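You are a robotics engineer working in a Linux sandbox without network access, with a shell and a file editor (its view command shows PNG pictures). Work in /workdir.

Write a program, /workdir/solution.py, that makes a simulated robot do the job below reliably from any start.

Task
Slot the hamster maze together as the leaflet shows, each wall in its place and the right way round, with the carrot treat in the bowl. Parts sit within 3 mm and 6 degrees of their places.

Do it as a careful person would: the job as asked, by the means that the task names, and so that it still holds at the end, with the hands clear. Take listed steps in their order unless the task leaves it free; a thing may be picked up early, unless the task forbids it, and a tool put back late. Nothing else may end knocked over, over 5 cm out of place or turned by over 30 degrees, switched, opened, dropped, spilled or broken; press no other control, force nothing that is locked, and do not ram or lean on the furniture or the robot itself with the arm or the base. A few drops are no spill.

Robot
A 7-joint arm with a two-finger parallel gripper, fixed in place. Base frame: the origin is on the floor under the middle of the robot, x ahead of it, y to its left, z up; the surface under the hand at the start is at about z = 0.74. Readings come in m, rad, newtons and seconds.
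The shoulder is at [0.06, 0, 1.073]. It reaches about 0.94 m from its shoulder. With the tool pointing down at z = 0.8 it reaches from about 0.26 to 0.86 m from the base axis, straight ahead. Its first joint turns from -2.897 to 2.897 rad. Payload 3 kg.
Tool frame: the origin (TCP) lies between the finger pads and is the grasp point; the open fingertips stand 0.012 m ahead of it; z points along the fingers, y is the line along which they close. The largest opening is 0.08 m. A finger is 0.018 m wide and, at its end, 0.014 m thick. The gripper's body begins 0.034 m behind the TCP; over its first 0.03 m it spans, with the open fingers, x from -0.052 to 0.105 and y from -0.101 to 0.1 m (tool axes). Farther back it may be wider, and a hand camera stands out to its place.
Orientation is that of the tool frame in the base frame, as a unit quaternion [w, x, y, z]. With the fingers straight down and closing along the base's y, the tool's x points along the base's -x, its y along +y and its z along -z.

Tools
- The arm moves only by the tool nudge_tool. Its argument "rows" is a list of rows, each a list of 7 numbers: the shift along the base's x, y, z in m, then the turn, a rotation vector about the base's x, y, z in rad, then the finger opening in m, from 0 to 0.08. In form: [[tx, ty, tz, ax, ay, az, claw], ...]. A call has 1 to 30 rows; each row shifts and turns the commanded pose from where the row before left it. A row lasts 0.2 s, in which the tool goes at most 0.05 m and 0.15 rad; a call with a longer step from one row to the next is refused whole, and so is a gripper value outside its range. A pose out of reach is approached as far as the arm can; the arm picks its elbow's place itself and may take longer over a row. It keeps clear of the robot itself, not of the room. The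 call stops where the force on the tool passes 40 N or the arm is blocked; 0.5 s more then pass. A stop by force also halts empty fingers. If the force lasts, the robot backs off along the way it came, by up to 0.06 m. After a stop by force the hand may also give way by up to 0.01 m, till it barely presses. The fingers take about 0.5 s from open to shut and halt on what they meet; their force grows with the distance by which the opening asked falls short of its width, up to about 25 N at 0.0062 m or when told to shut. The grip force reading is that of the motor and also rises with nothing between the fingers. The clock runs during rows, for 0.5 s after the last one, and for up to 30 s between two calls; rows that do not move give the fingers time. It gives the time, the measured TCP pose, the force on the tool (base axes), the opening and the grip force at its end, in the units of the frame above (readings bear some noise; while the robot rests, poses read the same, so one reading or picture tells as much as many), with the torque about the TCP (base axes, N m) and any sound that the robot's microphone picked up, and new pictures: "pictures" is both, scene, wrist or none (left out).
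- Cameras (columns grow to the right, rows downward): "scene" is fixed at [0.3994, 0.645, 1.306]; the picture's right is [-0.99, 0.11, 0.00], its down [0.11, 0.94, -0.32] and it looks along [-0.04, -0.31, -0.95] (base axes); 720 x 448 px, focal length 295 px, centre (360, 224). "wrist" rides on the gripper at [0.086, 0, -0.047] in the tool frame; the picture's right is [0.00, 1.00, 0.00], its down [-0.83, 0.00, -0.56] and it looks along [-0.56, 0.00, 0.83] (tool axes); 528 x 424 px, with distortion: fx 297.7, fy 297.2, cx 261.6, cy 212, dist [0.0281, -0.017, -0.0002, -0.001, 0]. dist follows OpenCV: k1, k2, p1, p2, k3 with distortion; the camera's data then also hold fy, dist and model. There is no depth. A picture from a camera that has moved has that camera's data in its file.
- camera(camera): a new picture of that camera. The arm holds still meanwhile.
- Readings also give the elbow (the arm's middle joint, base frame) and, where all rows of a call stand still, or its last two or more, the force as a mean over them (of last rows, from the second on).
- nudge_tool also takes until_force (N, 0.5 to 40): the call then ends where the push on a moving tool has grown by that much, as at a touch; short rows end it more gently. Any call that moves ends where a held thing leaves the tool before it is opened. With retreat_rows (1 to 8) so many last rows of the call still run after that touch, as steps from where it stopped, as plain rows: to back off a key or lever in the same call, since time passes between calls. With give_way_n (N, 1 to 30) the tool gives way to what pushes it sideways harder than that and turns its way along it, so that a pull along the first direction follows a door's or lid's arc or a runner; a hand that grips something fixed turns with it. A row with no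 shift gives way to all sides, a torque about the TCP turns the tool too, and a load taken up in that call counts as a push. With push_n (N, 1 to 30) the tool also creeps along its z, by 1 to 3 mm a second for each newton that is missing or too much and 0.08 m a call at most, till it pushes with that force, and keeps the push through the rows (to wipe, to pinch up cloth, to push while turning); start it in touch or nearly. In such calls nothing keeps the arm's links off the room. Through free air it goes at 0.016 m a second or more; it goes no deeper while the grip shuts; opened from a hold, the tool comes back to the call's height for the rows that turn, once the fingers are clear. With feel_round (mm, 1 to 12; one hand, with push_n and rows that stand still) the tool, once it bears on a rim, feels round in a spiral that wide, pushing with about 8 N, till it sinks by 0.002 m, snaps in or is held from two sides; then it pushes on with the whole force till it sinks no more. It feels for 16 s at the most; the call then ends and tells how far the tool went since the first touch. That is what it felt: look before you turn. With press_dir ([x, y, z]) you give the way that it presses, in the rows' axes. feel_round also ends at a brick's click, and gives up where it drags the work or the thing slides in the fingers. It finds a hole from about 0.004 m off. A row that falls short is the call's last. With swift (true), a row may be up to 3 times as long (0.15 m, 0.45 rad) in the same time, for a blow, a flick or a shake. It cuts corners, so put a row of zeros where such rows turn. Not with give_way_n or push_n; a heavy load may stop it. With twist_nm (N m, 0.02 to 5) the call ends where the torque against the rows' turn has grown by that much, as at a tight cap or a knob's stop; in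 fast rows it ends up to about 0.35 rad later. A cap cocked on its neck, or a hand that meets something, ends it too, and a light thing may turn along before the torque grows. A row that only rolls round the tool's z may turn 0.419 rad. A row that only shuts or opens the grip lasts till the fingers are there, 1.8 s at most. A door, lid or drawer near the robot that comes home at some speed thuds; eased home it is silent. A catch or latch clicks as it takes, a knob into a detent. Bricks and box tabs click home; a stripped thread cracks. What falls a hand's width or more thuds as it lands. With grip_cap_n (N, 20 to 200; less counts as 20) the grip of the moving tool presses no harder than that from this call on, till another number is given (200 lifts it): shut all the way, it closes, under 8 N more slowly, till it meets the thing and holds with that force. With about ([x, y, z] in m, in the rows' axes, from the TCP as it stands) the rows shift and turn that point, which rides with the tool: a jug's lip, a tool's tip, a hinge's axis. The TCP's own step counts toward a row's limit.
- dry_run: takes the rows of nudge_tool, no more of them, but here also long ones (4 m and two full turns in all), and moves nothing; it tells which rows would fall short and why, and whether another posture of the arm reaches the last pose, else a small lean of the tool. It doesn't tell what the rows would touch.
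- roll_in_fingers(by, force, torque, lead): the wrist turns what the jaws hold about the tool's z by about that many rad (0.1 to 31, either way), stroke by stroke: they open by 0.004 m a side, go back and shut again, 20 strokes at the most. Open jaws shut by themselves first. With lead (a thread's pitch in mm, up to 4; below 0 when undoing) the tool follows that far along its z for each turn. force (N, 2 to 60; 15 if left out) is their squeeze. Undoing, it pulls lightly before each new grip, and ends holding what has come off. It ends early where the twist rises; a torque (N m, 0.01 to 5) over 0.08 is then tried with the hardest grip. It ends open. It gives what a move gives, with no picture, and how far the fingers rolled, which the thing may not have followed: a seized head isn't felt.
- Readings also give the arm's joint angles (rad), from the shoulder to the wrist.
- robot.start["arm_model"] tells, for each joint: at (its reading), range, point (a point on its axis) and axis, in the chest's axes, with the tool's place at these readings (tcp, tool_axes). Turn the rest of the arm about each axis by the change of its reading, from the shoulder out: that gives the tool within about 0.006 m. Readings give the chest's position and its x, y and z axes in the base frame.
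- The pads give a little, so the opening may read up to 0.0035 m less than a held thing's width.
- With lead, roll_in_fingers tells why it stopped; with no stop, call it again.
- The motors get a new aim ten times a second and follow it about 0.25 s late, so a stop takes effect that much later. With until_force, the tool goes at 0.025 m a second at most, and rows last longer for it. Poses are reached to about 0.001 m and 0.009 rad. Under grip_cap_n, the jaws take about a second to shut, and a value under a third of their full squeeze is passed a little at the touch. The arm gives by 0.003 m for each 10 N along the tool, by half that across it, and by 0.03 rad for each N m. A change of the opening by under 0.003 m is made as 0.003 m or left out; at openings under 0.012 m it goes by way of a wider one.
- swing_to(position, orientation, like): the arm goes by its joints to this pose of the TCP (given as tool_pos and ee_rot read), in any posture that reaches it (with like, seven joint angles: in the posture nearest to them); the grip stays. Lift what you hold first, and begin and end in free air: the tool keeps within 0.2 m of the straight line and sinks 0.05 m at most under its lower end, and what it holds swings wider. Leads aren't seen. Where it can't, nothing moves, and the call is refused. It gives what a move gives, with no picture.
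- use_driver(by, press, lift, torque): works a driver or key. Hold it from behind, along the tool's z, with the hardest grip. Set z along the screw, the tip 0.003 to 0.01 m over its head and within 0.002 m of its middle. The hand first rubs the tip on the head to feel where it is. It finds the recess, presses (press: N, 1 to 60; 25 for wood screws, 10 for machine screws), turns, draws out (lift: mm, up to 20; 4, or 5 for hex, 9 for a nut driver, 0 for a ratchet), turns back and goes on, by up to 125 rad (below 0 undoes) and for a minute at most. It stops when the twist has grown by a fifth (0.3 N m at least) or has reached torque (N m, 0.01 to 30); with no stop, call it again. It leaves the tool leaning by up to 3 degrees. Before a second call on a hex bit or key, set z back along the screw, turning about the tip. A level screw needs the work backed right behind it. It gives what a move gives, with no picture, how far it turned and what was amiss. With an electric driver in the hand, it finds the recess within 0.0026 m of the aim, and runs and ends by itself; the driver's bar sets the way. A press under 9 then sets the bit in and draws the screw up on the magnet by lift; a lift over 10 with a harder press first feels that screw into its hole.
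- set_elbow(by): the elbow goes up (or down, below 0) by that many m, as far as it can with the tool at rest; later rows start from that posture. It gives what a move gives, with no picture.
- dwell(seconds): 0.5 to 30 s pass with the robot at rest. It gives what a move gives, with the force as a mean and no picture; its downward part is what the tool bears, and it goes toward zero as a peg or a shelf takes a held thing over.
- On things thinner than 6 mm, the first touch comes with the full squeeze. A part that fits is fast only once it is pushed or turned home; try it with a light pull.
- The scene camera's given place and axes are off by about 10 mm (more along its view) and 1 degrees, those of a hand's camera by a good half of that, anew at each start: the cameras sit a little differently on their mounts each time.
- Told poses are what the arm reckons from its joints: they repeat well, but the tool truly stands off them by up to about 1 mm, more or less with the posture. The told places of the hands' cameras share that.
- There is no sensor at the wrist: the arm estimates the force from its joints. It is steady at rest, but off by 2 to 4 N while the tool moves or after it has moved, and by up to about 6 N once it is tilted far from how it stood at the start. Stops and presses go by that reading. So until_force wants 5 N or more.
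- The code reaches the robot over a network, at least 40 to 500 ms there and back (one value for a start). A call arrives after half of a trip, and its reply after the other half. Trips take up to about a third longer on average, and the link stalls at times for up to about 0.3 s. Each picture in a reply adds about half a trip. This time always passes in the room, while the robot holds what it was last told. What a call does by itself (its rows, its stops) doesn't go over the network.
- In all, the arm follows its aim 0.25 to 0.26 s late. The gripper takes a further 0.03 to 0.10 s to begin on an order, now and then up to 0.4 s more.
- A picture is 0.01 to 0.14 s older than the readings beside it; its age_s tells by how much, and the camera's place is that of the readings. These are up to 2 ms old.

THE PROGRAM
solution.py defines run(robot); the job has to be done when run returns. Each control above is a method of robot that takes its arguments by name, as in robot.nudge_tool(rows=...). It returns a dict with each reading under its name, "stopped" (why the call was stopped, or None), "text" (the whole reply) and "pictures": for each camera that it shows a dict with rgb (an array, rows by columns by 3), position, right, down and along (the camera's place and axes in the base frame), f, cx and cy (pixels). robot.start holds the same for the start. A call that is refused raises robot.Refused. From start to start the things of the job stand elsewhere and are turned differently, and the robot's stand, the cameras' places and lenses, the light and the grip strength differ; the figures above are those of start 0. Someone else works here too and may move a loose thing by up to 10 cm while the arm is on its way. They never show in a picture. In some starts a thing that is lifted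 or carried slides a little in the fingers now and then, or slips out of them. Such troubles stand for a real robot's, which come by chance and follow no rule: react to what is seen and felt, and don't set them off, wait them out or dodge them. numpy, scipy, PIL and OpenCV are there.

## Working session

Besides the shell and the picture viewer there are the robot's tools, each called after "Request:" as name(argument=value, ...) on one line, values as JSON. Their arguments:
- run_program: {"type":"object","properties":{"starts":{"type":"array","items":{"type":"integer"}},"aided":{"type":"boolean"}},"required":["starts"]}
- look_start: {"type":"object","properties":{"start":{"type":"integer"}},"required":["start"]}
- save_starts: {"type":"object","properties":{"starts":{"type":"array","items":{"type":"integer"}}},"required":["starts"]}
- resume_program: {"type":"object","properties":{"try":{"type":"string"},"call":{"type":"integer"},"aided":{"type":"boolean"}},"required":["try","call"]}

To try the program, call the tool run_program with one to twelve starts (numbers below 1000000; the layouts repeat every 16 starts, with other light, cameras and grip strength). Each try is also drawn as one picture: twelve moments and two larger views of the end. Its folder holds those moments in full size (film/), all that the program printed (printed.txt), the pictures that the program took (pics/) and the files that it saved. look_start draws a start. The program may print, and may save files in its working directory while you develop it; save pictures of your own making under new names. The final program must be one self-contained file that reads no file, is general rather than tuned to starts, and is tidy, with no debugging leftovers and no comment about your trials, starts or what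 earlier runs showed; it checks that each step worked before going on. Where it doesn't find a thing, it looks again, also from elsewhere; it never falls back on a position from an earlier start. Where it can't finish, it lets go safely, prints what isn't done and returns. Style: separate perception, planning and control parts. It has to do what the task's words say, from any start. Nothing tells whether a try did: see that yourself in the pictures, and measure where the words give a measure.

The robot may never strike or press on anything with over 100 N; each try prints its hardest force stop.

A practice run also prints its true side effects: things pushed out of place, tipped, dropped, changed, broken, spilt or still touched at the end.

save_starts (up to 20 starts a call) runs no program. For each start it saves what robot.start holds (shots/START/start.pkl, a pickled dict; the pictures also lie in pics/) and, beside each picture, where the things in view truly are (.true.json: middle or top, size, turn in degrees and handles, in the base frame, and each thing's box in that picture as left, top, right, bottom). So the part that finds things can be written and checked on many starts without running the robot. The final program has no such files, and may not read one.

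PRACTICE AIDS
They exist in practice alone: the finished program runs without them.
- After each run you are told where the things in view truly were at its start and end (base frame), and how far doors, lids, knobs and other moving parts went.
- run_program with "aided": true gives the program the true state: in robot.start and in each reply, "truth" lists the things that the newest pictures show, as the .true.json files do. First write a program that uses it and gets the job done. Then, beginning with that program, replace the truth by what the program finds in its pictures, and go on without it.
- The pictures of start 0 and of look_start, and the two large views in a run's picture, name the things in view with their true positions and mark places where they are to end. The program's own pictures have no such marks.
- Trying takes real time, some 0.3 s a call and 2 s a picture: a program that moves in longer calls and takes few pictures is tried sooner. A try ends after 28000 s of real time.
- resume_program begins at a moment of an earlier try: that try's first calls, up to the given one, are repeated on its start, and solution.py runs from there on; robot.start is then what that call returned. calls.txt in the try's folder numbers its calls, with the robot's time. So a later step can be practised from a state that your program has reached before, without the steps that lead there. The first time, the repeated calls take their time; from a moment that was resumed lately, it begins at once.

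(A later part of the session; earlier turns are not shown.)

```bash
cd /workdir; cat src/40_parts.py
```

```text
def hues(rgb):
    """The logarithms of red to green and of blue to green."""
    logs = np.log(np.maximum(rgb, 0) + 4)
    return np.stack([logs[..., 0] - logs[..., 1], logs[..., 2] - logs[..., 1]], axis=-1)


def colour_mask(part, rgb):
    """The pixels that have the colour of a bowl, a carrot or a post's head."""
    rgb = cv2.GaussianBlur(rgb, (0, 0), 1.1)
    red, blue = np.moveaxis(hues(rgb), -1, 0)
    if isinstance(part, Bowl):
        return ndimage.binary_fill_holes((blue - red > 0.33) & (blue > 0.06))
    if isinstance(part, Carrot):
        wood = np.median(rgb[(red > 0) & (red < 0.4) & (np.abs(blue + 0.45) < 0.25)], axis=0)
        glossy = (red > hues(wood)[0] + 0.22) & (blue < -0.7 * red) & (blue > -1.6) & (rgb[..., 0] > 0.6 * wood[0])
        return glossy | (red > 0.6) & (blue < -0.65)
    return (red > 0.9) & (blue > -0.7) if part.colour == "red" else (red < -0.35) & (blue < -0.25)


def ground_spots(part, view):
    """Middles of the coloured patches that may be the bowl or the carrot, the likeliest first."""
    height, area = (BOWL_HEIGHT, 0.001) if isinstance(part, Bowl) else (CARROT_SIDE, 0.0003)
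    mask = colour_mask(part, view.picture.rgb)
    if not mask.any():
        return []
    ground = view.picture.on_level(view.eye, np.argwhere(mask)[:, ::-1], BOARD_Z + height / 2)
    mask[mask] = ~hidden([Box(box.frame, box.half + 0.003) for box in view.blockers], view.eye, ground)
    labels, count = ndimage.label(ndimage.binary_opening(mask, iterations=2))
    found = []
    for label in range(1, count + 1):
        hull = cv2.convexHull(np.argwhere(labels == label)[:, ::-1].astype(np.int32))
        pixels = np.argwhere(cv2.fillConvexPoly(np.zeros(mask.shape, np.uint8), hull, 1))[:, ::-1]
        point = view.picture.on_level(view.eye, pixels.mean(axis=0), BOARD_Z + height / 2)[0]
        point = view.picture.on_level(view.eye, pixels.mean(axis=0), ground_level(point) + height / 2)[0]
        depth = apply(inverse(view.eye), point)[2]
        misfit = abs(np.log(len(pixels) * depth ** 2 / view.picture.focal.prod() / area))
        if misfit < 1.3 and on_table(point):
            found.append((misfit, point))
    return [point for _, point in sorted(found, key=lambda item: item[0])]


def head_spots(post, alike, view, other):
    """Points at which both views show a patch of the colour of a post's head, not counting the walls that look `alike`."""
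    def roundness(view):
        mask = colour_mask(post, view.picture.rgb)
        if mask.any():
            mask[mask] = ~hidden(alike, view.eye, view.picture.on_level(view.eye, np.argwhere(mask)[:, ::-1], TABLE_Z))
        return cv2.GaussianBlur(np.float32(mask), (0, 0), 4) - cv2.GaussianBlur(np.float32(mask), (0, 0), 12)

    first, second, found = roundness(view), roundness(other), []
    for row, column in np.argwhere((first == ndimage.maximum_filter(first, 11)) & (first > 0.15)):
        line = np.linspace(*(view.picture.on_level(view.eye, (column, row), z)[0] for z in (TABLE_Z, 0.13)), 150)
        free = view.shows(line) & other.shows(line) & (distance_from(view.blockers, line) > 0.002)
        votes = sample(second, other.picture.project(other.eye, line)[None])[0] * free
        if votes.max() > 0.15 and on_table(line[np.argmax(votes)]):
            found.append((-votes.max() - first[row, column], line[np.argmax(votes)]))
    return [point for _, point in sorted(found, key=lambda item: item[0])]


@dataclass
class Cue:
    """Edges to look for in an image of a view. `outline` gives them for a camera place in the part's frame."""
    view: View
    image: np.ndarray
    outline: Callable
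    contrast: float


def fit_pose(cues, starts, spread, pivot, reaches=(5, 3, 2)):
    """Fits a part's pose to its edges. From each start it may shift and turn about the pivot by about `spread`.

    Returns the best pose and the share of its edges that were found.
    """
    def frame_of(p):
        return start @ pose(p[:3] + pivot, p[3:6]) @ pose(np.negative(pivot))

    def misses(p):
        back = inverse(frame_of(p))
        return np.concatenate([e.misses(back @ cue.view.eye) for e, cue in zip(edges, cues)])

    results = []
    for start in starts:
        fit = np.zeros(6)
        for reach in reaches:
            frame = frame_of(fit)
            edges = [cue.view.edges(cue.image, frame, cue.outline(apply(inverse(frame), cue.view.eye[:3, 3])),
                                    reach, cue.contrast) for cue in cues]
            fit = robust_fit(misses, fit, np.maximum(spread, 1e-7), max(0.25 * reach, 0.5))
        good = np.sum(np.exp(-0.5 * (misses(fit) / 0.7) ** 2))
        results.append((frame_of(fit), good / max(sum(e.sought for e in edges), 20)))
    return max(results, key=lambda result: result[1])


def likeliest(cues, frames, shifts, count):
    """Of all the frames, each moved by all the shifts, those whose outlines lie best on the pictures' edges."""
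    scores = np.zeros((len(frames), len(shifts)))
    for cue in cues:
        picture, eye = cue.view.picture, cue.view.eye
        slopes = [cv2.Sobel(cv2.GaussianBlur(cue.image, (0, 0), 1.3), -1, *way) / 8 for way in ((1, 0), (0, 1))]
        for row, frame in zip(scores, frames):
            outline = cue.outline(apply(inverse(frame), eye[:3, 3])).moved(frame)
            outline = outline.only(cue.view.shows(outline.points))
            if len(outline.points):
                pixels = picture.project(eye, outline.points + shifts[:, None])
                slope = sum(np.atleast_3d(sample(image, pixels)) * normal[:, None]
                            for image, normal in zip(slopes, outline.normals(picture, eye).T))
                slope = slope[..., 0] if cue.image.ndim == 2 else np.linalg.norm(slope, axis=2)
                row += np.tanh(slope / (2 * cue.contrast)).sum(axis=1)
    found = []
    for _ in range(count):
        k, j = np.unravel_index(np.argmax(scores), scores.shape)
        scores[k, np.linalg.norm(shifts - shifts[j], axis=1) < 0.005] = -np.inf
        found.append(shifted(frames[k], shifts[j]))
    return found


def grid(*axes):
    return np.stack(np.meshgrid(*axes, indexing="ij"), axis=-1).reshape(-1, len(axes))


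AROUND = grid(np.arange(-14, 15, 2), np.arange(-14, 15, 2), (-4, 0, 4)) * MM


def round_sides(eye, low, high, count):
    """The two lines that bound a round piece, from a (radius, z) to a higher one, as seen from a point."""
    (r0, z0), (r1, z1) = low, high
    facing = unit(eye * (1, 1, 0))
    cos = np.clip((r0 + (r1 - r0) * (eye[2] - z0) / (z1 - z0)) / np.linalg.norm(eye[:2]), -0.9, 0.9)
    outs = [cos * facing + way * np.sqrt(1 - cos ** 2) * np.cross(EZ, facing) for way in (-1, 1)]
    return Outline.join([Outline.line(r0 * out + z0 * EZ, r1 * out + z1 * EZ, -out, count) for out in outs])


def round_end(eye, radius, z, inward, count):
    """The arc that bounds the end of a round piece as seen from a point; the piece lies `inward` along z of it."""
    ring = Outline.circle((0, 0, z), radius, 3 * count, -1)
    return ring.only(ring.toward @ unit(eye * (1, 1, 0)) * np.sign((eye[2] - z) * inward) < -0.5)


def bowl_cues(view):
    def rim(eye):
        if eye[2] < BOWL_HEIGHT:
            return round_end(eye, BOWL_RADIUS, BOWL_HEIGHT, -1, 14)
        top = (0, 0, BOWL_HEIGHT)
        return Outline.join([Outline.circle(top, BOWL_BORE, 40), Outline.circle(top, BOWL_RADIUS, 40, -1)])

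    def body(eye):
        return Outline.join([round_end(eye, BOWL_FOOT, 0.0008, 1, 16),
                             round_sides(eye, (BOWL_FOOT, 0.002), (BOWL_FOOT, 0.010), 6),
                             round_sides(eye, (BOWL_RADIUS, 0.018), (BOWL_RADIUS, 0.026), 4)])

    return [Cue(view, view.picture.rgb @ np.float32([-0.4, 0, 1]), rim, 2.0), Cue(view, view.picture.rgb, body, 4.0)]


def carrot_cues(view):
    def outline(eye):
        half, parts = CARROT_SIDE / 2, []
        for along, a, b in ((EX, EY, EZ), (EY, EZ, EX), (EZ, EX, EY)):
            for one, other in ((a, b), (a, -b), (-a, b), (-a, -b)):
                if (eye @ one > half) != (eye @ other > half):
                    middle = (one + other) * half
                    parts.append(Outline.line(middle - 0.8 * half * along, middle + 0.8 * half * along, -one - other, 7))
        return Outline.join(parts)

    red, green, _ = cv2.split(view.picture.rgb)
    return [Cue(view, np.clip((red - green) / (red + green + 15), 0.05, 0.4), outline, 0.025)]


def post_cues(view):
    def body(eye):
        neck, shoulder = POST_HEAD_SPAN
        return Outline.join([round_sides(eye, (POST_RADIUS, 0.016), (POST_RADIUS, 0.085), 14),
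                             round_end(eye, POST_HEAD_RADIUS, neck, 1, 10),
                             round_sides(eye, (POST_HEAD_RADIUS, neck + 0.001), (POST_HEAD_RADIUS, shoulder - 0.001), 3),
                             round_sides(eye, (0.0060, shoulder + 0.003), (0.0027, POST_HEIGHT - 0.001), 5),
                             round_end(eye, 0.002, POST_HEIGHT, -1, 6)])

    def tip(eye):
        return Outline.join([round_end(eye, POST_RADIUS, 0.0013, 1, 12),
                             round_sides(eye, (POST_RADIUS, 0.003), (POST_RADIUS, 0.016), 5)])

    return [Cue(view, view.picture.rgb, body, 4.0), Cue(view, view.picture.rgb @ np.float32([1, 0, -1.5]), tip, 2.0)]


def wall_profile(shape):
    """The straight edges of a wall without its doorways, in the wall's middle plane."""
    half, height, (low, high) = shape.half, shape.height, shape.slot_span
    joints = np.r_[-half, shape.slots, half]
    parts = [Outline.line((side * half, 0, 0.003), (side * half, 0, height - 0.003), -side * EX, 10) for side in (-1, 1)]
    parts += [Outline.line((slot + side * 0.0023, 0, low + 0.005), (slot + side * 0.0023, 0, high - 0.005), side * EX, 4)
              for slot in shape.slots for side in (-1, 1)]
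    for left, right in zip(joints[:-1], joints[1:]):
        count = round((right - left) / 0.012)
        parts.append(Outline.line((left + 0.004, 0, height), (right - 0.004, 0, height), -EZ, count))
    return Outline.join(parts)


def wall_cues(view, shape, profile=None, face=False):
    """A wall's edges: those of its silhouette, or of the `face` that is turned to the camera."""
    profile = profile or wall_profile(shape)

    def outline(eye):
        cut_hidden = face | (np.sum((eye - profile.points) * profile.toward, axis=1) > 0)
        return Outline(profile.points + np.outer((cut_hidden - 0.5) * np.sign(eye[1]) * THICKNESS, EY), profile.along, profile.toward)

    return [Cue(view, view.picture.rgb, outline, 5.0)]


def cues_of(part, views):
    if isinstance(part, Wall):
        return [cue for view in views for cue in wall_cues(view, part.shape)]
    return [cue for view in views for cue in {Bowl: bowl_cues, Carrot: carrot_cues, Post: post_cues}[type(part)](view)]


def locate_bowl(bowl, views, middle):
    """The bowl near a point. It may stand askew, as over the board's edge, or lie on its side."""
    def best(leans):
        starts = likeliest(cues, [pose(middle, lean) @ pose(-bowl.middle) for lean in leans], AROUND, 8)
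        return fit_pose(cues, starts, (0.005, 0.005, 0.004, 0.2, 0.2, 0), bowl.middle)

    cues, ways = cues_of(bowl, views), Outline.circle(np.zeros(3), 1, 24).points
    frame, share = best([0 * EX, *25 * DEG * ways[::3]])
    if share < 0.55:
        frame, share = max((frame, share), best([np.pi * EX, *90 * DEG * ways]), key=lambda result: result[1])
    level = ground_level(frame[:3, 3])
    if tilt(frame) < 8 * DEG and abs(frame[2, 3] - level) < 0.004:
        rim = apply(frame, (0, 0, BOWL_HEIGHT))
        return fit_pose(cues, [pose((*rim[:2], level))], (0.003, 0.003, 0.0002, 0, 0, 0), bowl.middle, (3, 2))
    return axis_frame(frame[:3, 3], frame[:3, 2]), share


def locate_carrot(carrot, views, middle):
    """The carrot near a point: flat on the ground, unless it fits much better askew."""
    cues, turns = cues_of(carrot, views), np.outer((0, 22, 45, 67), EZ) * DEG
    starts = likeliest(cues, [pose(middle, turn) for turn in turns], AROUND, 4)
    free = fit_pose(cues, starts, (0.004, 0.004, 0.004, 0.2, 0.2, 0.4), carrot.middle)
    middle = np.r_[free[0][:2, 3], ground_level(free[0][:3, 3]) + CARROT_SIDE / 2]
    flat = fit_pose(cues, [pose(middle, turn) for turn in turns], (0.004, 0.004, 0.0005, 0, 0, 0.4), carrot.middle)
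    return flat if flat[1] > 0.75 * free[1] else free


def locate_post(post, views, head):
    """A post whose head is near a point. It may stand, lean or lie; its shaft shows as a bar that leads off the head."""
    ways = np.vstack([Outline.circle(np.sin(rise) * EZ, np.cos(rise), int(180 * np.cos(rise)) + 1).points
                      for rise in np.arange(-90, 21, 2) * DEG])
    shafts = head + ways[:, None] * np.linspace(0.018, 0.1, 21)[:, None]
    room = distance_from(views[0].blockers + fixed_boxes(), shafts)
    rests = (room[:, :-4].min(axis=1) > 0) & (room[:, 8:].min(axis=1) < 0.01) & (shafts[:, -1, 2] > TABLE_Z - 0.004)
    ways, shafts = ways[rests], shafts[rests]
    if not rests.any():
        return pose(head), 0.0
    scores = np.zeros(len(ways))
    for view in views:
        image = cv2.GaussianBlur(np.log(view.picture.rgb + 10), (0, 0), 1.5)
        aside = 1.8 * POST_RADIUS * unit(np.cross(ways[:, None], shafts - view.eye[:3, 3]))
        left, middle, right = (sample(image, view.picture.project(view.eye, shafts + k * aside)) for k in (-1, 0, 1))
        contrast = np.minimum(np.linalg.norm(middle - left, axis=2), np.linalg.norm(middle - right, axis=2))
        woody = np.exp(-0.5 * np.sum(((middle[..., ::2] - middle[..., 1:2] - SHAFT_HUE) / (0.25, 0.45)) ** 2, axis=2))
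        scores += np.sum(np.where(view.shows(shafts), np.tanh(contrast / 0.3) * woody, 0.4), axis=1)
    starts, pivot = [], POST_HEAD_Z * EZ
    for _ in range(8):
        way = ways[np.argmax(scores)]
        scores[ways @ way > np.cos(5 * DEG)] = 0
        starts.append(axis_frame(head, -way) @ pose(-pivot))
    frame, share = fit_pose(cues_of(post, views), starts, (0.004, 0.004, 0.004, 0.05, 0.05, 0), pivot, (6, 3, 2))
    return axis_frame(frame[:3, 3], frame[:3, 2]), share


def confirm(part, views, frame):
    """A part at a pose where it was left. A post may also lean, and a bowl may have stuck a little above it."""
    cues = cues_of(part, views)
    if isinstance(part, Wall):
        return fit_pose(cues, [frame], (0.001, 0.0005, 0.0003, 0.02, 0.002, 0.002), np.zeros(3), (2, 2))
    step, rises, play = (0.5, [0], 0.0005) if isinstance(part, Post) else (1, range(0, 14, 2), 0.003)
    leaning = [frame @ pose(rotvec=lean * step * DEG) for lean in grid(*[np.arange(-4 / step, 4.1 / step)] * 2, [0])]
    starts = [frame] + likeliest(cues, leaning, np.outer(rises, MM * EZ), 4)
    return fit_pose(cues, starts, (play, play, play, 0.03, 0.03, 0), np.zeros(3))


def carrot_in_bowl(carrot, view, bowl):
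    """Whether enough orange shows in the mouth of the bowl."""
    mouth = np.vstack([Outline.circle(BOWL_HEIGHT * EZ, radius, count).points
                       for radius, count in ((0.003, 6), (0.007, 14), (0.011, 22))])
    pixels = view.picture.project(view.eye, apply(bowl, mouth))
    return sample(colour_mask(carrot, view.picture.rgb).astype(np.float32), pixels[None]).mean() > 0.1


def face_points(frame, eye, xs, zs):
    """Points on the face of a wall that is turned to the camera."""
    side = np.sign(apply(inverse(frame), eye[:3, 3])[1]) * (THICKNESS / 2 + 1e-4)
    return apply(frame, np.stack(np.meshgrid(xs, side, zs), axis=-1).reshape(-1, 3))


def wall_colour(view, shape, frame):
    xs = np.add.outer(shape.bays, (-0.015, -0.005, 0.005, 0.015)).ravel()
    points = face_points(frame, view.eye, xs, shape.height - np.array([0.008, 0.013]))
    return hues(np.median(view.colours(points), axis=0))


def right_way_round(wall, view, frame):
    """The wall's pose, or that pose turned end for end, whichever puts its doorways where they show."""
    shape, marks = wall.shape, []
    for bay in shape.bays:
        z = shape.door_height - np.array([0.005, 0.008, 0.011])
        door, card = (np.log(np.maximum(view.colours(face_points(frame, view.eye, bay + np.array(xs), z)), 0) + 4)
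                      for xs in ((-0.006, 0.0, 0.006), (-0.024, 0.024)))
        change = np.median(door, axis=0) - np.median(card, axis=0)
        marks.append(np.linalg.norm(change - 0.7 * change.mean()))
    turned_round = np.dot(marks, wall.doors[::-1]) > np.dot(marks, wall.doors) + 0.15
    return frame @ pose(rotvec=np.pi * EZ) if turned_round else frame


def place_in_slot(views, shape, slot):
    """Finds how far along its slot a racked wall stands, by its ends and slits."""
    profile = wall_profile(shape)
    profile = profile.only((profile.along[:, 2] > 0.5) & (profile.points[:, 2] > RAIL_Z - BOARD_Z))
    starts = [slot @ pose(shift * MM * EX) for shift in range(-36, 37, 6)]
    found, share = fit_pose([cue for view in views for cue in wall_cues(view, shape, profile)], starts,
                            (0.005, 0.0003, 0, 0.01, 0, 0), np.zeros(3), (4, 2))
    return slot @ pose((inverse(slot) @ found)[0, 3] * EX), share


def still_there(wall, views, before):
    """Whether the band above a wall's doorways looks as it did in the earlier views, at the place the wall came from."""
    shape, changes = wall.shape, []
    for view, then in zip(views, before):
        points = face_points(wall.rest, view.eye, np.add.outer(shape.bays, np.arange(-0.024, 0.025, 0.004)).ravel(),
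                             np.linspace(shape.door_height + 0.004, shape.height - 0.004, 6))
        now, earlier = (np.log(np.maximum(each.colours(points), 0) + 10) - np.log(np.median(each.picture.rgb) + 10)
                        for each in (view, then))
        changes += list(np.abs(now - earlier).max(axis=1)[view.shows(points) & then.shows(points)])
    return np.sum(np.array(changes) < 0.2) > 0.4 * len(changes)


def new_paint(wall, view, before):
    """For each pixel, how much it looks like a wall's paint and unlike the same place in an earlier view (0 to 1).

    Where a brown or white wall stood then, a change tells little, as wood and paper look much the same.
    """
    now, then = (cv2.GaussianBlur(each.picture.rgb, (0, 0), 1.2) for each in (view, before))
    ground = view.picture.on_level(view.eye, view.picture.pixels, 0.0).reshape(now.shape)
    change = np.log(now + 10) - np.log(np.maximum(sample(then, before.picture.project(before.eye, ground)), 0) + 10)
    change -= np.median(change, axis=(0, 1))
    change = np.tanh((np.linalg.norm(change - 0.7 * change.mean(axis=2, keepdims=True), axis=2) / 0.08) ** 2)
    if wall.colour in ("brown", "white"):
        change[hidden([wall_box(wall.shape, wall.rest, 0.004)], view.eye, ground)] = 0.35
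    paint = np.array(PAINTS[wall.colour])
    misfit = np.min([np.linalg.norm(hues(now) - gloss * paint, axis=2) for gloss in (0.55, 0.8, 1.1)], axis=0)
    return change * np.exp(-(misfit / (0.2 + 0.15 * np.linalg.norm(paint))) ** 4)


def search_wall(wall, views, before):
    """The rough pose of a wall that has come to a new place since two earlier views.

    Poses are drawn at random, and again and again around those whose card covers the new paint best.
    """
    shape, random = wall.shape, np.random.default_rng(0)
    points = grid(np.linspace(-1, 1, 29) * (shape.half + 0.005), [0], np.linspace(-0.005, shape.height + 0.005, 7))
    card = (wall_box(shape, np.eye(4)).distance(points) < 0) & ~wall.in_doorway(points)
    paints, depths = [new_paint(wall, *pair) for pair in zip(views, before)], [view.depths() for view in views]

    def scores(middles, turns):
        places = middles[:, None] + np.einsum("nij,mj->nmi", turns.as_matrix(), points - wall.middle)
        total = -np.sum(card & (places[..., 2] < TABLE_Z), axis=1)
        for view, paint, depth in zip(views, paints, depths):
            column, row = np.moveaxis(np.int32(np.clip(view.picture.project(view.eye, places) + 0.5, 0, view.picture.size - 1)), -1, 0)
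            seen = np.linalg.norm(places - view.eye[:3, 3], axis=2) < depth[row, column] + 0.004
            total = total + np.sum(np.where(card, seen * (paint[row, column] - 0.3), -0.7 * paint[row, column]), axis=1)
        return total

    patches = cv2.GaussianBlur(paints[0], (0, 0), 6).ravel() ** 4
    pixels = views[0].picture.pixels.reshape(-1, 2)[random.choice(len(patches), 12000, p=patches / patches.sum())]
    middles = views[0].picture.on_level(views[0].eye, pixels, random.uniform(TABLE_Z, 0.08, (len(pixels), 1)))
    turns = Rotation.from_euler("xz", random.uniform(-np.pi, np.pi, (len(pixels), 2)))
    for spread in 0.7 ** np.arange(9):
        best = np.argsort(-scores(middles, turns))[:int(20 + 280 * spread)]
        middles, turns = middles[np.resize(best, 4000)], turns[np.resize(best, 4000)]
        noise = spread * random.normal(size=(4000, 6)) * (np.arange(4000) >= len(best))[:, None]
        middles, turns = middles + 0.012 * noise[:, :3], turns * Rotation.from_rotvec(noise[:, 3:] * (0.3, 0.08, 0.08))
    return pose(middles[0], turns[0].as_rotvec()) @ pose(-wall.middle)


def locate_wall(wall, views, rough):
    """A wall near a rough pose, whichever way up and round it is."""
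    shape = wall.shape
    feet = np.sort(np.r_[-shape.half, shape.half, np.add.outer(np.array(shape.bays)[wall.doors], (-DOOR_HALF, DOOR_HALF)).ravel()])
    lines = [Outline.line((left + 0.003, 0, 0), (right - 0.003, 0, 0), EZ, round((right - left) / 0.014))
             for left, right in feet.reshape(-1, 2)]
    lines += [Outline.line((x, 0, 0.003), (x, 0, shape.door_height - 0.02), (-1) ** (k + 1) * EX, 3) for k, x in enumerate(feet[1:-1])]
    lines += [Outline.line((bay - 0.005, 0, shape.door_height), (bay + 0.005, 0, shape.door_height), EZ, 3)
              for bay in np.array(shape.bays)[wall.doors]]
    profile = Outline.join([wall_profile(shape)] + lines)
    turns = [Rotation.from_euler("xz", turn, degrees=True).as_rotvec()
             for turn in product(np.add.outer((0, 180), range(-24, 25, 6)).ravel(), (0, 180))]
    around = grid(*[np.arange(-6, 7, 3)] * 2, np.arange(-9, 10, 3)) * MM
    lengthwise = np.outer(np.arange(-66, 67, 2), rough[:3, 0]) * MM
    frame, share = rough, 0.0
    for shifts, face in ((around, True), (lengthwise, True), (around, True), (around, False)):
        cues = [cue for view in views for cue in wall_cues(view, shape, profile, face)]
        starts = likeliest(cues, [frame @ pose(wall.middle, turn) @ pose(-wall.middle) for turn in turns], shifts, 8)
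        found = fit_pose(cues, starts, (0.005, 0.005, 0.005, 0.1, 0.03, 0.03), wall.middle)
        frame, share = max((frame, share), found, key=lambda result: result[1])
    return frame, share


def clamped(part, frame):
    """A part's pose in the tool frame as the closing jaws leave it: in their middle, with its y across them."""
    up = unit(frame[:3, 2] * (1, 0, 1))
    across = EY * (np.sign(frame[1, 1]) if isinstance(part, Wall) else 1)
    result = pose(frame[:3, 3] * (1, 0, 1))
    result[:3, :3] = np.array([np.cross(across, up), across, up]).T
    return result


def as_held(part, frame, hold):
    """A part's pose, turned about its own z as `clamped` will turn it for this hold."""
    return frame @ hold @ clamped(part, inverse(hold))


class Held:
    """A part in the fingers. `in_hand` is its pose in the tool frame, and `sag` how much lower it may come to hang."""

    sag = 0.018

    def __init__(self, part, in_hand):
        self.part = part
        self.in_hand = self.gripped = in_hand
        self.pivot = inverse(self.gripped)[:3, 3]

    def slid(self, along, up, turn):
        return self.gripped @ pose(self.pivot + (along, 0, up), turn * EY) @ pose(-self.pivot)

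    def measure(self, view):
        """Brings `in_hand` up to date. Returns False if the part has moved too far to be followed."""
        return True


class HeldRound(Held):
    """Follows a bowl or a post in the fingers by its edges."""

    def measure(self, view):
        def fit(starts, spread):
            return fit_pose(cues, [view.tool @ start for start in starts], spread, self.pivot)

        cues = cues_of(self.part, [view])
        turns = np.arange(-9, 10, 3) if isinstance(self.part, Post) else (-8, 0, 8)
        frame, share = fit([self.gripped], (0.0007, 0.0003, 0.0007, 0.01, 0.01, 0))
        if share < 0.75:
            moved = fit([self.in_hand] + [self.slid(0, up * MM, turn * DEG) for up in range(-15, 4, 3) for turn in turns],
                        (0.0015, 0.0003, 0.0015, 0.01, 0.03, 0))
            if moved[1] > share + 0.1:
                frame, share = moved
        if share > 0.3:
            self.in_hand = inverse(view.tool) @ frame
        self.share = share
        return True


class HeldWall(Held):
    """Follows a wall in the fingers by the pattern of its corrugated top edge, which the camera sees from close by."""

    sag = 0.04

    def __init__(self, part, in_hand, view):
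        super().__init__(part, in_hand)
        shape = part.shape
        self.camera = inverse(view.tool) @ view.eye
        xs = np.arange(-shape.half + 0.003, shape.half - 0.003, 0.0004)
        self.strip = np.stack(np.meshgrid(xs, np.array([-1.1, 0, 1.1]) * MM, shape.height), axis=-1)[:, :, 0]
        pixels = view.picture.project(self.camera, apply(self.gripped, self.strip))
        keep = view.picture.contains(pixels[1], 6) & (np.abs(xs - self.pivot[0]) > 0.014)
        if shape is LONG:
            keep &= np.min(np.abs(xs[:, None] - shape.slots), axis=1) > 0.006
        self.strip = self.strip[:, keep]
        self.slide = np.zeros(3)
        self.pattern = self.read(view.picture, self.slide[None])[0][0]

    def read(self, picture, slides):
        """The top edge's pattern for each slide (along, up, turn), and where it lies in the picture."""
        x, y, z = np.moveaxis(self.strip - self.pivot, -1, 0)
        along, up, turn = slides.T[..., None, None]
        cos, sin = np.cos(turn), np.sin(turn)
        points = np.stack(np.broadcast_arrays(along + cos * x + sin * z, y, up - sin * x + cos * z), axis=-1)
        pixels = picture.project(self.camera, apply(self.gripped, points + self.pivot))
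        grey = np.log(cv2.GaussianBlur(picture.rgb.sum(axis=2), (0, 0), 1.0) + 20)
        values = sample(grey, pixels.reshape(len(slides), -1, 2)).reshape(pixels.shape[:-1])
        return values - ndimage.gaussian_filter1d(values, 12, axis=2), picture.contains(pixels)

    def likeness(self, picture, slides):
        values, inside = self.read(picture, slides)
        a, b = values * inside, self.pattern * inside
        match = np.sum(a * b, axis=(1, 2)) / np.sqrt(np.sum(a * a, axis=(1, 2)) * np.sum(b * b, axis=(1, 2)) + 1e-9)
        return match * np.minimum(inside.mean(axis=(1, 2)) + 0.25, 1)

    def measure(self, view):
        def best(slides):
            likeness = self.likeness(view.picture, slides)
            score = likeness - np.minimum(0.03 * np.linalg.norm(slides[:, :2], axis=1) / MM, 0.06)
            return slides[np.argmax(score)], likeness[np.argmax(score)]

        slide, likeness = best(np.vstack([grid([0], [0], np.arange(-6, 6, 0.1) * DEG), self.slide]))
        for scale in (0.4, 0.3, 0.3, 0.2, 0.1, 0.05):
            slide, likeness = best(slide + scale * grid(*[np.arange(-2, 3)] * 3) * (MM, MM, DEG))
        self.share = likeness
        if likeness < 0.75 or np.abs(slide[:2]).max() > 0.002:
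            self.sag = 0.12
            return False
        self.slide, self.in_hand = slide, self.slid(*slide)
        return True


def follow(part, view):
    """Begins to follow a part that has just been gripped, as far as the camera can see it.

    A post that is gripped by its neck needs no following, as its head keeps it from sliding.
    """
    in_hand = clamped(part, inverse(view.tool) @ part.frame)
    by_neck = isinstance(part, Post) and view.picture.gap < POST_RADIUS + POST_HEAD_RADIUS
    if by_neck or isinstance(part, Carrot) or not in_sight(part, inverse(in_hand)):
        return Held(part, in_hand)
    return HeldWall(part, in_hand, view) if isinstance(part, Wall) else HeldRound(part, in_hand)


def in_sight(part, hold):
    """Whether the camera has a good view of a wall's top edge or a post's shaft, when the part is held like this."""
    if isinstance(part, Wall):
        return abs(hold[2, 0]) < 5 * DEG and hold[0, 3] * hold[0, 0] < 0.062
    return not isinstance(part, Post) or hold[2, 0] < 5 * DEG
```

```bash
cd /workdir; cat src/50_plan.py
```

```text
# ----------------------------------------------------------------------------------------------
# Planning
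# ----------------------------------------------------------------------------------------------

def tool_down(position, yaw=0.0, lean=0.0):
    """Fingers down, closing along x with the camera toward -y; then leant (camera lower) and turned about z."""
    down = np.array([[0, -1, 0, 0], [-1, 0, 0, 0], [0, 0, -1, 0], [0, 0, 0, 1.0]])
    return pose(position, yaw * EZ) @ pose(rotvec=lean * EX) @ down


def camera_at(position, yaw=0.0, lean=0.0):
    return tool_down(position, yaw, lean) @ pose(-MOUNT[:3, 3])


def yaw_of(tool):
    return np.arctan2(-tool[1, 1], -tool[0, 1])


def viewpoint(target, distance, yaw=0.0, lean=0.0, swing=0.0):
    """The tool pose that shows the target from a distance, clear of the fingers; `swing` takes it round to one side."""
    tool = tool_down(target, yaw, lean) @ pose(-MOUNT[:3, 3] - distance * np.array([-0.45, 0, 0.89]))
    return turned(tool, swing * pose(rotvec=yaw * EZ)[:3, 1], target)


class Reach:
    """The arm's kinematics with the elbow straight up, for poses in the board frame."""

    MARGINS = np.array([0.1, 0.1, 0.1, 0.12, 0.2, 0.15, 0.15])
    LEAST_BEND, NEAREST, MIDDLE = 0.7, 0.26, 0.5

    def __init__(self, start):
        model = start["arm_model"]
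        self.chest = pose(start["chest position"])
        self.points, self.axes, self.at = (np.array(model[key], float) for key in ("point", "axis", "at"))
        self.axes = unit(self.axes)
        self.tool = pose(model["tcp"], Rotation.from_matrix(np.array(model["tool_axes"]).T).as_rotvec())
        self.low, self.high = np.array(model["range"]).T + [self.MARGINS, -self.MARGINS]
        self.low[3] = self.LEAST_BEND
        self.board = np.eye(4)

    def forward(self, joints):
        """The tool's pose in the chest's frame, and its Jacobian."""
        frame, points, axes = np.eye(4), [], []
        for point, axis, angle in zip(self.points, self.axes, joints - self.at):
            points.append(apply(frame, point))
            axes.append(frame[:3, :3] @ axis)
            step = pose(rotvec=angle * axis)
            step[:3, 3] = point - step[:3, :3] @ point
            frame = frame @ step
        frame = frame @ self.tool
        return frame, np.hstack([np.cross(axes, frame[:3, 3] - np.array(points)), axes]).T

    def bearing(self, target):
        position = (inverse(self.chest) @ self.board @ target)[:3, 3] - self.points[0]
        return np.arctan2(position[1], position[0])

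    def roll(self, target):
        """About where the last joint stands for this pose."""
        closing = (self.board @ target)[:3, 1]
        middle = (self.low[6] + self.high[6]) / 2
        return (self.bearing(target) + np.arctan2(closing[0], closing[1]) - middle + np.pi) % (2 * np.pi) - np.pi + middle

    def joints(self, target):
        """Joint angles that reach the pose with room to spare, or None."""
        goal = inverse(self.chest) @ self.board @ target
        if np.linalg.norm(goal[:2, 3]) < self.NEAREST:
            return None
        joints = np.clip([self.bearing(target), 0.4, 0, 1.8, 0, 0.9, self.roll(target)], self.low, self.high)
        for _ in range(25):
            frame, jacobian = self.forward(joints)
            error = np.concatenate(difference(goal, frame))
            if np.abs(error).max() < 5e-4:
                return joints
            jacobian[:, 2] = 0
            step = jacobian.T @ np.linalg.solve(jacobian @ jacobian.T + 1e-4 * np.eye(6), error)
            joints = np.clip(joints + step / max(1, np.abs(step).max() / 0.4), self.low, self.high)
        return None

    def easy(self, target):
        """The pose, moved toward the middle of the arm's range as far as needed to be easily reached, or None."""
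        shoulder = apply(inverse(self.board) @ self.chest, self.points[0])
        outward = (target[:3, 3] - shoulder) * (1, 1, 0)
        way = unit(outward) * np.sign(self.MIDDLE - np.linalg.norm(outward))
        for distance in np.arange(0, 0.16, 0.015):
            joints = self.joints(shifted(target, distance * way))
            if joints is not None and joints[3] > 1.0:
                return shifted(target, distance * way)
        return None

    def route(self, start, goal, step=np.inf):
        """Poses from start to goal, at most about `step` apart, that turn the wrist the way which its last joint allows."""
        turn = (self.bearing(goal) - self.roll(goal)) - (self.bearing(start) - self.roll(start))
        shift, rest = difference(goal, turned(start, turn * EZ, start[:3, 3]))
        rest = pose(rotvec=-turn * EZ)[:3, :3] @ rest
        here = start[:3, 3]
        count = 1 + int(max(abs(turn) / 2.0, (np.linalg.norm(shift) + 0.13 * abs(turn)) / step))
        return [shifted(turned(turned(start, k * rest, here), k * turn * EZ, here), k * shift)
                for k in np.arange(1, count + 1) / count]


def box_points(box, spacing):
    axes = [np.linspace(-half, half, max(int(np.ceil(2 * half / spacing)), 1) + 1) for half in box.half]
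    points = np.stack(np.meshgrid(*axes), axis=-1).reshape(-1, 3)
    return apply(box.frame, points[np.any(np.abs(points) > box.half - 1e-9, axis=1)])


HAND_POINTS = np.vstack([box_points(Box.between(low, high), 0.008) for low, high in (
    ((-0.020, -0.101, -0.110), (0.020, 0.101, -0.034)),
    ((-0.052, -0.030, -0.110), (0.035, 0.030, -0.044)),
    ((0.065, -0.022, -0.110), (0.125, 0.022, -0.058)),
    ((0.082, -0.008, -0.058), (0.090, 0.008, -0.046)),
    ((-0.050, -0.050, -0.200), (0.050, 0.050, -0.110)))])
LEAFLET_ROOM = Box.between((-0.25, 0.225, -0.1), (0.35, 0.5, 0.26))
STEEPEST_LEAN, RUN_UP = 68 * DEG, 0.006


@cache
def finger_points(opening):
    return np.vstack([box_points(box, 0.004) for box in finger_boxes(np.eye(4), opening)])


def room_for_hand(tool, openings, obstacles, margin):
    """The least gap between the hand and the obstacles as it comes straight down to a pose; below 0 if too tight."""
    fingers = np.vstack([finger_points(opening) for opening in openings])
    points = apply(tool, np.vstack([HAND_POINTS, fingers]))
    margins = np.repeat([margin, 0.0015], [len(HAND_POINTS), len(fingers)])
    near, room = [box for box in obstacles + [LEAFLET_ROOM] if box.distance(tool[:3, 3]) < 0.25], np.inf
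    for (rise, step), box in product(((0.0, 17), (0.0, 1), (0.02, 1), (0.04, 1), (0.07, 1)), near):
        room = min(room, np.min(box.distance(points[::step] + rise * EZ) - margins[::step]))
        if room < 0:
            break
    return room


def travel_height(way, opening, load, obstacles):
    """How high the TCP has to be along a way for the hand and its load (boxes in the tool frame) to pass over everything."""
    cell, corner = 0.004, np.array([-0.9, -0.9])
    skyline = np.full((450, 450), TABLE_Z, np.float32)
    for corners in sorted((box_points(box, np.inf) for box in obstacles), key=lambda corners: corners[:, 2].max()):
        cv2.fillConvexPoly(skyline, cv2.convexHull(np.int32((corners[:, :2] - corner) / cell)), float(corners[:, 2].max()))
    skyline = ndimage.maximum_filter(skyline, 9)
    points = np.vstack([HAND_POINTS] + [box_points(box, 0.015) for box in finger_boxes(np.eye(4), opening)]
                       + [box_points(box, 0.015) for box in load])
    height = 0.0
    for tool in way:
        x, y, z = apply(tool, points).T
        rows, columns = np.clip(np.int32(([y, x] - corner[:, None]) / cell), 0, len(skyline) - 1)
        height = max(height, np.max(skyline[rows, columns] - z) + tool[2, 3] + 0.015)
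    return height


def clears(wall, hold):
    """Whether the hand's body and camera keep clear of the wall that it holds."""
    return wall_box(wall.shape, np.eye(4)).distance(apply(hold, HAND_POINTS)).min() > 0.008


def holds(part):
    """Ways to hold a part, as (cost, the tool's pose in the part's frame)."""
    found = []
    if isinstance(part, Wall):
        for yaw, along, lean, depth in product((90, -90), (0, 5, -5, 10, -10, 30, -30, 40, -40, 50, -50, 60, -60),
                                               (0, 10, 20, 30), (20, 11)):
            hold = tool_down((along * MM, 0, part.shape.height - depth * MM), yaw * DEG, lean * DEG)
            if clears(part, hold):
                found.append((abs(along) / 30 + lean / 8 + (20 - depth) / 8, hold))
    elif isinstance(part, Post):
        found += [(0, tool_down(POST_NECK_Z * EZ, yaw * DEG)) for yaw in range(0, 360, 15)]
        for yaw, lean, back in product(range(0, 360, 30), np.array([0, 20, -20, 45, -45, 55, -55, 65, -65, 88, -88]), (0, 8.5, 10)):
            if lean or not back:
                grip = (0, -np.sign(lean) * back * MM, POST_HEAD_Z - 0.004 * (abs(lean) < 30))
                found.append((2 + abs(lean) / 60 + back / 10, pose(rotvec=yaw * DEG * EZ) @ tool_down(grip, 0, lean * DEG)))
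    else:
        bowl = isinstance(part, Bowl)
        fingertip = BOWL_HEIGHT - 0.0125 if bowl else CARROT_SIDE / 2 - 0.007
        yaws = ([(yaw, 0) for yaw in range(0, 360, 15)] if bowl else
                [(yaw + skew, abs(skew) / 15) for yaw in range(0, 360, 90) for skew in (0, 7, -7, 18, -18)])
        for lean in np.array([0, 15, -15, 23, -23, 32, -32, 45, -45]) * DEG:
            z = fingertip + 0.012 * np.cos(lean) + 0.009 * abs(np.sin(lean))
            for yaw, cost in yaws:
                hold = pose(rotvec=yaw * DEG * EZ) @ tool_down((0, -0.008 * np.sin(lean), z), 0, lean)
                found.append((cost + abs(lean) / (25 * DEG), hold))
    return found


def homes(part, floor):
    """The poses in which a part is at home."""
    if isinstance(part, Wall):
        turns = (0, 180) if part.symmetric else (0,)
    else:
        turns = range(0, 360, 90 if isinstance(part, Carrot) else 15)
    return [floor @ part.home @ pose(rotvec=turn * DEG * EZ) for turn in turns]


def nearest_home(part, floor):
    return min(homes(part, floor), key=lambda home: np.linalg.norm(difference(home, part.frame)[1]))


def at_home(part, floor):
    home = nearest_home(part, floor)
    shift = apply(part.frame, part.middle) - apply(home, part.middle)
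    if isinstance(part, Wall):
        return above_home(part, floor) and shift[2] < 0.0022 and abs(part.frame[2, 0]) < DEG
    return np.linalg.norm(shift) < 0.002 and tilt(part.frame) < 5 * DEG


def above_home(part, floor):
    """Whether a wall or a post has entered its place, though it may lean or not be right down."""
    feet = np.outer((-1, 1), part.shape.half * EX) if isinstance(part, Wall) else np.zeros((1, 3))
    offsets = apply(inverse(nearest_home(part, floor)) @ part.frame, feet) - feet
    return np.abs(offsets[:, :2]).max() < 0.004 and offsets[:, 2].max() < part.entry - 0.001 and tilt(part.frame) < 10 * DEG


def slot_at(frame):
    """The rack slot that a wall at this pose stands in, turned the wall's way, or None."""
    for slot, turn in product(RACKS[LONG] + RACKS[CROSS], (0, np.pi)):
        slot = slot @ pose(rotvec=turn * EZ)
        (along, across, up), (roll, pitch, yaw) = difference(inverse(slot) @ frame, np.eye(4))
        if abs(along) < 0.06 and max(abs(across), abs(up)) < 0.003 and abs(roll) < 8 * DEG and max(abs(pitch), abs(yaw)) < DEG:
            return slot
    return None


def free_slots(wall, obstacles):
    """The poses in which a wall can be stood in its rack."""
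    slots = [slot @ pose(rotvec=turn * EZ) for slot in RACKS[wall.shape] for turn in (0, np.pi)]
    return [slot for slot in slots
            if all(box.distance(box_points(wall_box(wall.shape, slot), 0.01)).min() > 0.008 for box in obstacles)]


def open_width(part):
    return part.width + (0.020 if isinstance(part, Wall) else 0.016)


def way_out(part):
    """The first shift of a part that has been gripped. A leaning post may reach through a doorway and is drawn out lengthwise."""
    return 0.09 * part.frame[:3, 2] if isinstance(part, Post) and 15 * DEG < tilt(part.frame) < 70 * DEG else 0.015 * EZ


def way_up(tool, opening, load, obstacles):
    """The small sideways shift after which the hand and its load (a box in the tool frame) rise past everything."""
    def room(shift):
        gaps = [distance_from(obstacles, points + shift + rise * EZ).min() for rise in np.arange(0.005, 0.12, 0.015)]
        return min(*gaps, 0.005) - 0.1 * np.linalg.norm(shift)

    points = apply(tool, np.vstack([HAND_POINTS, finger_points(opening), box_points(load, 0.004)]))
    return max(0 * EZ, *Outline.circle(0 * EZ, 0.009, 8).points, key=room)


def strain(tool, openings, obstacles, reach, margin=0.006):
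    """What it costs to be tight for room or at arm's length; infinite where the hand can't get to."""
    room = room_for_hand(tool, openings, obstacles, margin) if -tool[2, 2] > np.cos(STEEPEST_LEAN) else -1
    postures = [reach.joints(shifted(tool, rise * EZ)) for rise in (0, 0.13)] if room >= 0 else [None]
    if any(joints is None for joints in postures):
        return np.inf
    return 0.5 * max(0.0, 1 - room / 0.005) + 10 * max(0.0, 0.95 - postures[0][3])


def awkward(tool, reach):
    """What it costs to have the wrist turned far, or the tool leaning."""
    return 0.25 * (reach.roll(tool) + 0.8) ** 2 + np.arccos(-np.clip(tool[2, 2], -1, 1)) / (60 * DEG) + 3 * abs(tool[2, 1])


def plan_carry(part, candidates, goals, obstacles, reach):
    """The best hold with which the part can be taken and set at one of the goals: (hold, goal) or None."""
    best_cost, best = np.inf, None
    for cost, hold in sorted(((cost + awkward(part.frame @ hold, reach), hold) for cost, hold in candidates),
                             key=lambda item: item[0]):
        if cost >= best_cost:
            break
        cost += strain(part.frame @ hold, (open_width(part), part.width), obstacles, reach)
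        for goal in sorted(goals, key=lambda goal: awkward(goal @ hold, reach)):
            total = cost + 0.3 * awkward(goal @ hold, reach)
            if total >= best_cost:
                break
            total += strain(goal @ hold, [part.width + LOOSE], obstacles, reach)
            if total < best_cost:
                best_cost, best = total, (hold, as_held(part, goal, hold))
    return best


def edge_hold(cost, frame, x, z, width, yaw=0, roll=0, leans=(0, 8)):
    """Holds of a lying wall by two edges that are `width` apart, on either side of the spot (x, z) on its face.

    Each is (cost, the tool's pose, the tool's pose in the wall's frame, width).
    """
    up, depth = np.sign(frame[2, 1]), max(0.002, (width / 2 + 0.008) * np.sin(abs(roll) * DEG))
    tips = pose((x, up * THICKNESS / 2, z), -up * 90 * DEG * EX) @ pose(-depth * EZ, roll * DEG * EY)
    for turn, lean in product((0, 180), np.unique(np.outer((-1, 1), leans))):
        corner = np.sign(lean) * FINGER_HALF * (abs(lean) > 15)
        hold = tips @ tool_down(np.zeros(3), (yaw + turn) * DEG, lean * DEG) @ pose((-corner, 0, -FINGERTIP))
        yield cost + abs(abs(lean) - leans[0]) / 10, frame @ hold, hold, width


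def edge_holds(wall, _):
    """Firm holds of a lying wall: by an end and the doorway next to it, or by its top and its foot if it is low enough."""
    shape = wall.shape
    leg = shape.half - shape.bays[-1] - DOOR_HALF
    for (side, door), z in product(((-1, wall.doors[0]), (1, wall.doors[-1])), np.arange(0.004, shape.door_height - 0.027, 0.004)):
        if door:
            yield from edge_hold(0, wall.frame, side * (shape.half - leg / 2), z, leg)
    for x in np.arange(-0.096, 0.1, 0.012):
        if shape.height < WIDE_OPEN - 0.006 and not wall.in_doorway(x * EX, -0.002):
            yield from edge_hold(1 + abs(x) / 0.1, wall.frame, x, shape.height / 2, shape.height, 90)


def lying(frame):
    return abs(frame[2, 1]) > 0.8


def pressed(shape, frame, spot, obstacles):
    """The pose into which a lying wall tips when a spot on it is pressed down."""
    card = grid(np.linspace(MM - shape.half, shape.half - MM, 54), [0], np.linspace(MM, shape.height - MM, 21))
    under, sky = apply(frame, card) - THICKNESS / 2 * EZ, 100.0
    drops = (np.array([box.entered(sky * EZ, under) for box in obstacles]) - 1) * sky
    drops = np.where(drops > -THICKNESS, drops, np.inf).min(axis=0).clip(max=0.1)
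    *slope, drop = linprog(-EZ, np.c_[(card - spot)[:, ::2], np.ones(len(card))], drops, bounds=(None, None)).x
    return shifted(turned(frame, np.cross(EZ, frame[:3, :3:2] @ slope), apply(frame, spot)), -drop * EZ)


def slit_holds(wall, obstacles):
    """Holds of a lying wall for which the tool is tilted, so that one fingertip's edge can be pressed into a slit.

    The other finger goes on the wall's end next to the slit, or on the long edge across from the slit's mouth.
    """
    shape, (low, high) = wall.shape, wall.shape.slot_span
    inward = 1 if low == 0 else -1
    bottom, edge = (high, shape.height) if low == 0 else (low, 0.0)
    for slot in shape.slots:
        frame = pressed(shape, wall.frame, (slot, 0, bottom - inward * 0.013), obstacles)
        cost = np.linalg.norm(difference(frame, wall.frame)[1]) / (8 * DEG)
        if abs(slot) < 0.07:
            yield from edge_hold(cost + abs(slot) / 0.04, frame, slot, (bottom + edge) / 2, abs(edge - bottom), 90, leans=(35, 28))
            continue
        tab, side = shape.half - abs(slot) - THICKNESS / 2, np.sign(slot)
        for z in bottom - inward * np.arange(0.012, high - low, 0.003):
            frame = pressed(shape, wall.frame, (slot - side * 0.008, 0, z), obstacles)
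            cost = abs(z - (low + high) / 2) / 0.01 + np.linalg.norm(difference(frame, wall.frame)[1]) / (8 * DEG)
            for roll in (30, 26, 22, 18):
                yield from edge_hold(cost + (30 - roll) / 8, frame, side * (shape.half - 0.007), z, tab, roll=side * roll)


def edge_opening(width):
    return min(width + 0.012, WIDE_OPEN)


def trestle_places(wall, floor):
    """Poses for a lying wall on top of the full cross rack, or of the maze's long walls, with its top edge jutting out."""
    if wall.shape is LONG:
        edges = [pose((RACKS[CROSS][2][0, 3], -CROSS.half, BOARD_Z + CROSS.height))]
    else:
        edges = [floor @ pose((side * (LONG.half + 0.02), np.mean(GROOVE_Y), SEAT_Z + LONG.height), side * 90 * DEG * EZ)
                 for side in (-1, 1)]
    over = pose(rotvec=np.pi * (wall.frame[2, 1] < 0) * EZ)
    return [edge @ pose(THICKNESS / 2 * EZ, 90 * DEG * EX) @ over @ pose(-wall.shape.height * EZ) for edge in edges]


def plan_lifting(candidates, places, obstacles, reach):
    """The best way to lift a lying wall by its edges to one of the places: (tool pose, hold, width, place) or None."""
    for _, tool, hold, width in sorted(candidates, key=lambda item: item[0] + awkward(item[1], reach)):
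        if strain(tool, (edge_opening(width), width), obstacles, reach, 0.002) < np.inf:
            for place in places():
                if strain(shifted(place, 0.004 * EZ) @ hold, [width + LOOSE], obstacles, reach, 0.002) < np.inf:
                    return tool, hold, width, place
    return None


def plan_pinch(wall, slots, obstacles, reach):
    """How to take a fallen wall by its faces at its top edge, for one of the slots. The tool may be steeper than the wall.

    Returns the tool's pose as the jaws shut, their opening before, and the hold that results as they rise, or None.
    """
    shape, axis = wall.shape, np.cross(wall.frame[:3, 2], wall.frame[:3, 1] * np.sign(wall.frame[2, 1]))
    places = shape.bays + shape.slots + tuple(np.outer((-1, 1), shape.half + np.array([-0.005, 0.0])).flat)
    candidates = product(np.array([20, 11]) * MM, np.array([0, 12, 24, 28, 32, 36, 40]) * DEG, places,
                         np.array([0, 15, -15, 30, -30]) * DEG, (90 * DEG, -90 * DEG))
    for depth, skew, x, lean, yaw in sorted(candidates, key=lambda c: -c[0] / 0.004 + c[1] / 0.3 + abs(c[2]) / 0.1 + abs(c[3]) / 0.3):
        hold = tool_down((x, 0, shape.height - depth), yaw, lean)
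        tool, opening = turned(wall.frame @ hold, skew * axis, apply(wall.frame, hold[:3, 3])), open_width(wall) + 0.035 * np.sin(skew)
        if wall.in_doorway(hold[:3, 3] - EZ * FINGERTIP / np.cos(skew), 0.002) or not clears(wall, hold):
            continue
        if strain(tool, (opening, wall.width), obstacles, reach) < np.inf and \
                any(strain(slot @ hold, [wall.width + LOOSE], obstacles, reach) < np.inf for slot in slots):
            return tool, opening, hold
    return None


def plan_shoves(wall, obstacles, reach):
    """Ways to push a fallen wall with the shut fingers, the shortest first: (the tool's first pose, its last, where the wall ends).

    A wall that leans is only pushed lengthwise.
    """
    def gaps(shift):
        return np.array([box.distance(card + shift).min() for box in obstacles])

    shape, frame, found = wall.shape, wall.frame, []
    card = box_points(wall_box(shape, frame), 0.002)
    least = np.minimum(gaps(0), 0) - 0.0009
    halves = np.array([shape.half * EX, shape.height / 2 * EZ])
    for (out, across), side in product((halves, halves[::-1]) if lying(frame) else (halves,), (-1, 1)):
        way = -side * unit(frame[:3, :3] @ out * (1, 1, 0))
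        touches = []
        for lean, share, yaw in product(np.array([0, 15, -15, 30, -30]) * DEG, (0, 0.3, -0.3, 0.6, -0.6), (0, 180, 90, -90)):
            spot = wall.middle + side * out + share * across
            tip = apply(frame, spot)
            tip[2] = max(tip[2] - 0.006, ground_level(tip) + 0.0016 + FINGER_HALF * abs(np.sin(lean)))
            tip -= (FINGER_HALF if yaw % 180 else 0.014) * way
            tool = tool_down(tip, np.arctan2(way[1], way[0]) + yaw * DEG, lean) @ pose(-FINGERTIP * EZ)
            if not wall.in_doorway(spot) and strain(shifted(tool, -RUN_UP * way), [0.0], obstacles + wall.boxes(frame), reach) < np.inf:
                touches.append(tool)
        for length in np.arange(1, 12) * 0.012:
            touches = [tool for tool in touches if strain(shifted(tool, length * way), [0.0], obstacles, reach) < np.inf]
            end = shifted(frame, length * way)
            end = pressed(shape, end, wall.middle, obstacles) if lying(frame) else end
            falls = (apply(frame, wall.middle) - apply(end, wall.middle))[2] > 0.02
            if not touches or falls or np.any(gaps(length * way) < least):
                break
            found.append((length, shifted(touches[0], -RUN_UP * way), shifted(touches[0], length * way), end))
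    return [shove for _, *shove in sorted(found, key=lambda item: item[0])]


def openness(wall, frame, others):
    """How far from the other parts the freest stretch of a wall is."""
    return distance_from(others, apply(frame, wall.middle + np.outer(wall.shape.slots, EX))).max()


def plan_tipping(bowl, obstacles, reach):
    """A hold and a goal that turn a bowl which is not upright far enough for it to fall onto its next side."""
    candidates = [(back / 10, shifted(tool_down(bowl.middle, yaw, lean * DEG), back * MM * bowl.frame[2, :3]))
                  for yaw, lean, back in product((0, np.pi), range(-180, 180, 5), (3, 8))]
    middle = apply(bowl.frame, bowl.middle)
    goal = shifted(turned(bowl.frame, -60 * DEG * bowl.frame[:3, 0], middle), 0.006 * EZ)
    return plan_carry(bowl, candidates, [goal], obstacles, reach)


def slides(part, obstacles):
    """The ways in which a part can be slid, as lists of poses, those that end most in the open first.

    A lying post swings about its tip, and never over a step, from which it would roll away; other parts go straight.
    """
    def room(frame):
        return min(box.distance(apply(frame, body)).min() for box in standing + [LEAFLET_ROOM])

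    if isinstance(part, Post):
        ways = [[turned(part.frame, side * turn * DEG * EZ, part.frame[:3, 3]) for turn in range(0, 100, 10)] for side in (-1, 1)]
    else:
        ways = [[shifted(part.frame, length * MM * way) for length in range(0, 160, 10)] for way in Outline.circle(0 * EZ, 1, 24).points]
    box = part.boxes(np.eye(4))[-1]
    body, start, found = box_points(box, 0.01), (part.frame @ box.frame)[:3, 3], []
    standing = [box for box in obstacles if box_points(box, np.inf)[:, 2].max() > apply(part.frame, body)[:, 2].min() + 0.005]
    for way in ways:
        for count, frame in enumerate(way[1:], 2):
            end = apply(frame, body).mean(axis=0)
            if room(frame) < min(room(part.frame), 0.003) - MM or end[1] < min(start[1], TABLE_EDGE_Y + 0.04):
                break
            drop = ground_level(start) - ground_level(end + 0.02 * unit(end - start))
            if drop and isinstance(part, Post):
                break
            found.append((0.3 * np.linalg.norm(end - start) + abs(drop) - min(room(frame), 0.07), way[:count]))
    return [way for _, way in sorted(found, key=lambda item: item[0]) if len(way) > 2]


def plan_rakes(part, post, obstacles, reach):
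    """Ways to slide a small part with a post's tip, in it or behind it: (hold, the post's poses, where the part ends)."""
    inside = isinstance(part, Bowl) and tilt(part.frame) < 20 * DEG
    contacts, radius = (np.outer((0.09, 0.07), EZ), POST_RADIUS) if isinstance(part, Post) else ([part.middle], 0.6 * part.width)
    upright = [(cost, hold) for cost, hold in holds(post) if cost == 0]
    for way, contact in product(slides(part, obstacles), contacts):
        points = np.array([apply(frame, contact) for frame in way])
        back = np.full(len(way), POST_RADIUS - BOWL_BORE if inside else POST_RADIUS + radius)
        back[0] = 0 if inside else back[0] + 0.0025
        tips = points - back[:, None] * unit(np.gradient(points, axis=0)) - min(radius / 2, 0.006) * EZ
        if min(box.distance(tips + POST_RADIUS * EZ).min() for box in obstacles) > POST_RADIUS + 0.0007:
            plan = plan_carry(post, upright, [pose(tips[0], turn * DEG * EZ) for turn in range(0, 360, 30)], obstacles, reach)
            if plan:
                yield plan[0], [shifted(plan[1], tip - tips[0]) for tip in tips], way[-1]


def resting_places(post, obstacles):
    """Free places on the board where a post can be laid down."""
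    places = [axis_frame((x, y, BOARD_Z + 0.006), unit(way + 0.04 * EZ)) @ pose(-post.middle)
              for x, y in ((-0.215, -0.115), (0.215, -0.135), (0.3, -0.135)) for way in Outline.circle(0 * EZ, 1, 12).points]
    axis = np.linspace(0, POST_HEIGHT, 12)[:, None] * EZ
    return [place for place in places if all(ground_level(point) == BOARD_Z for point in apply(place, axis))
            and all(box.distance(apply(place, axis) + 0.008 * EZ).min() > 0.01 for box in obstacles)]
```

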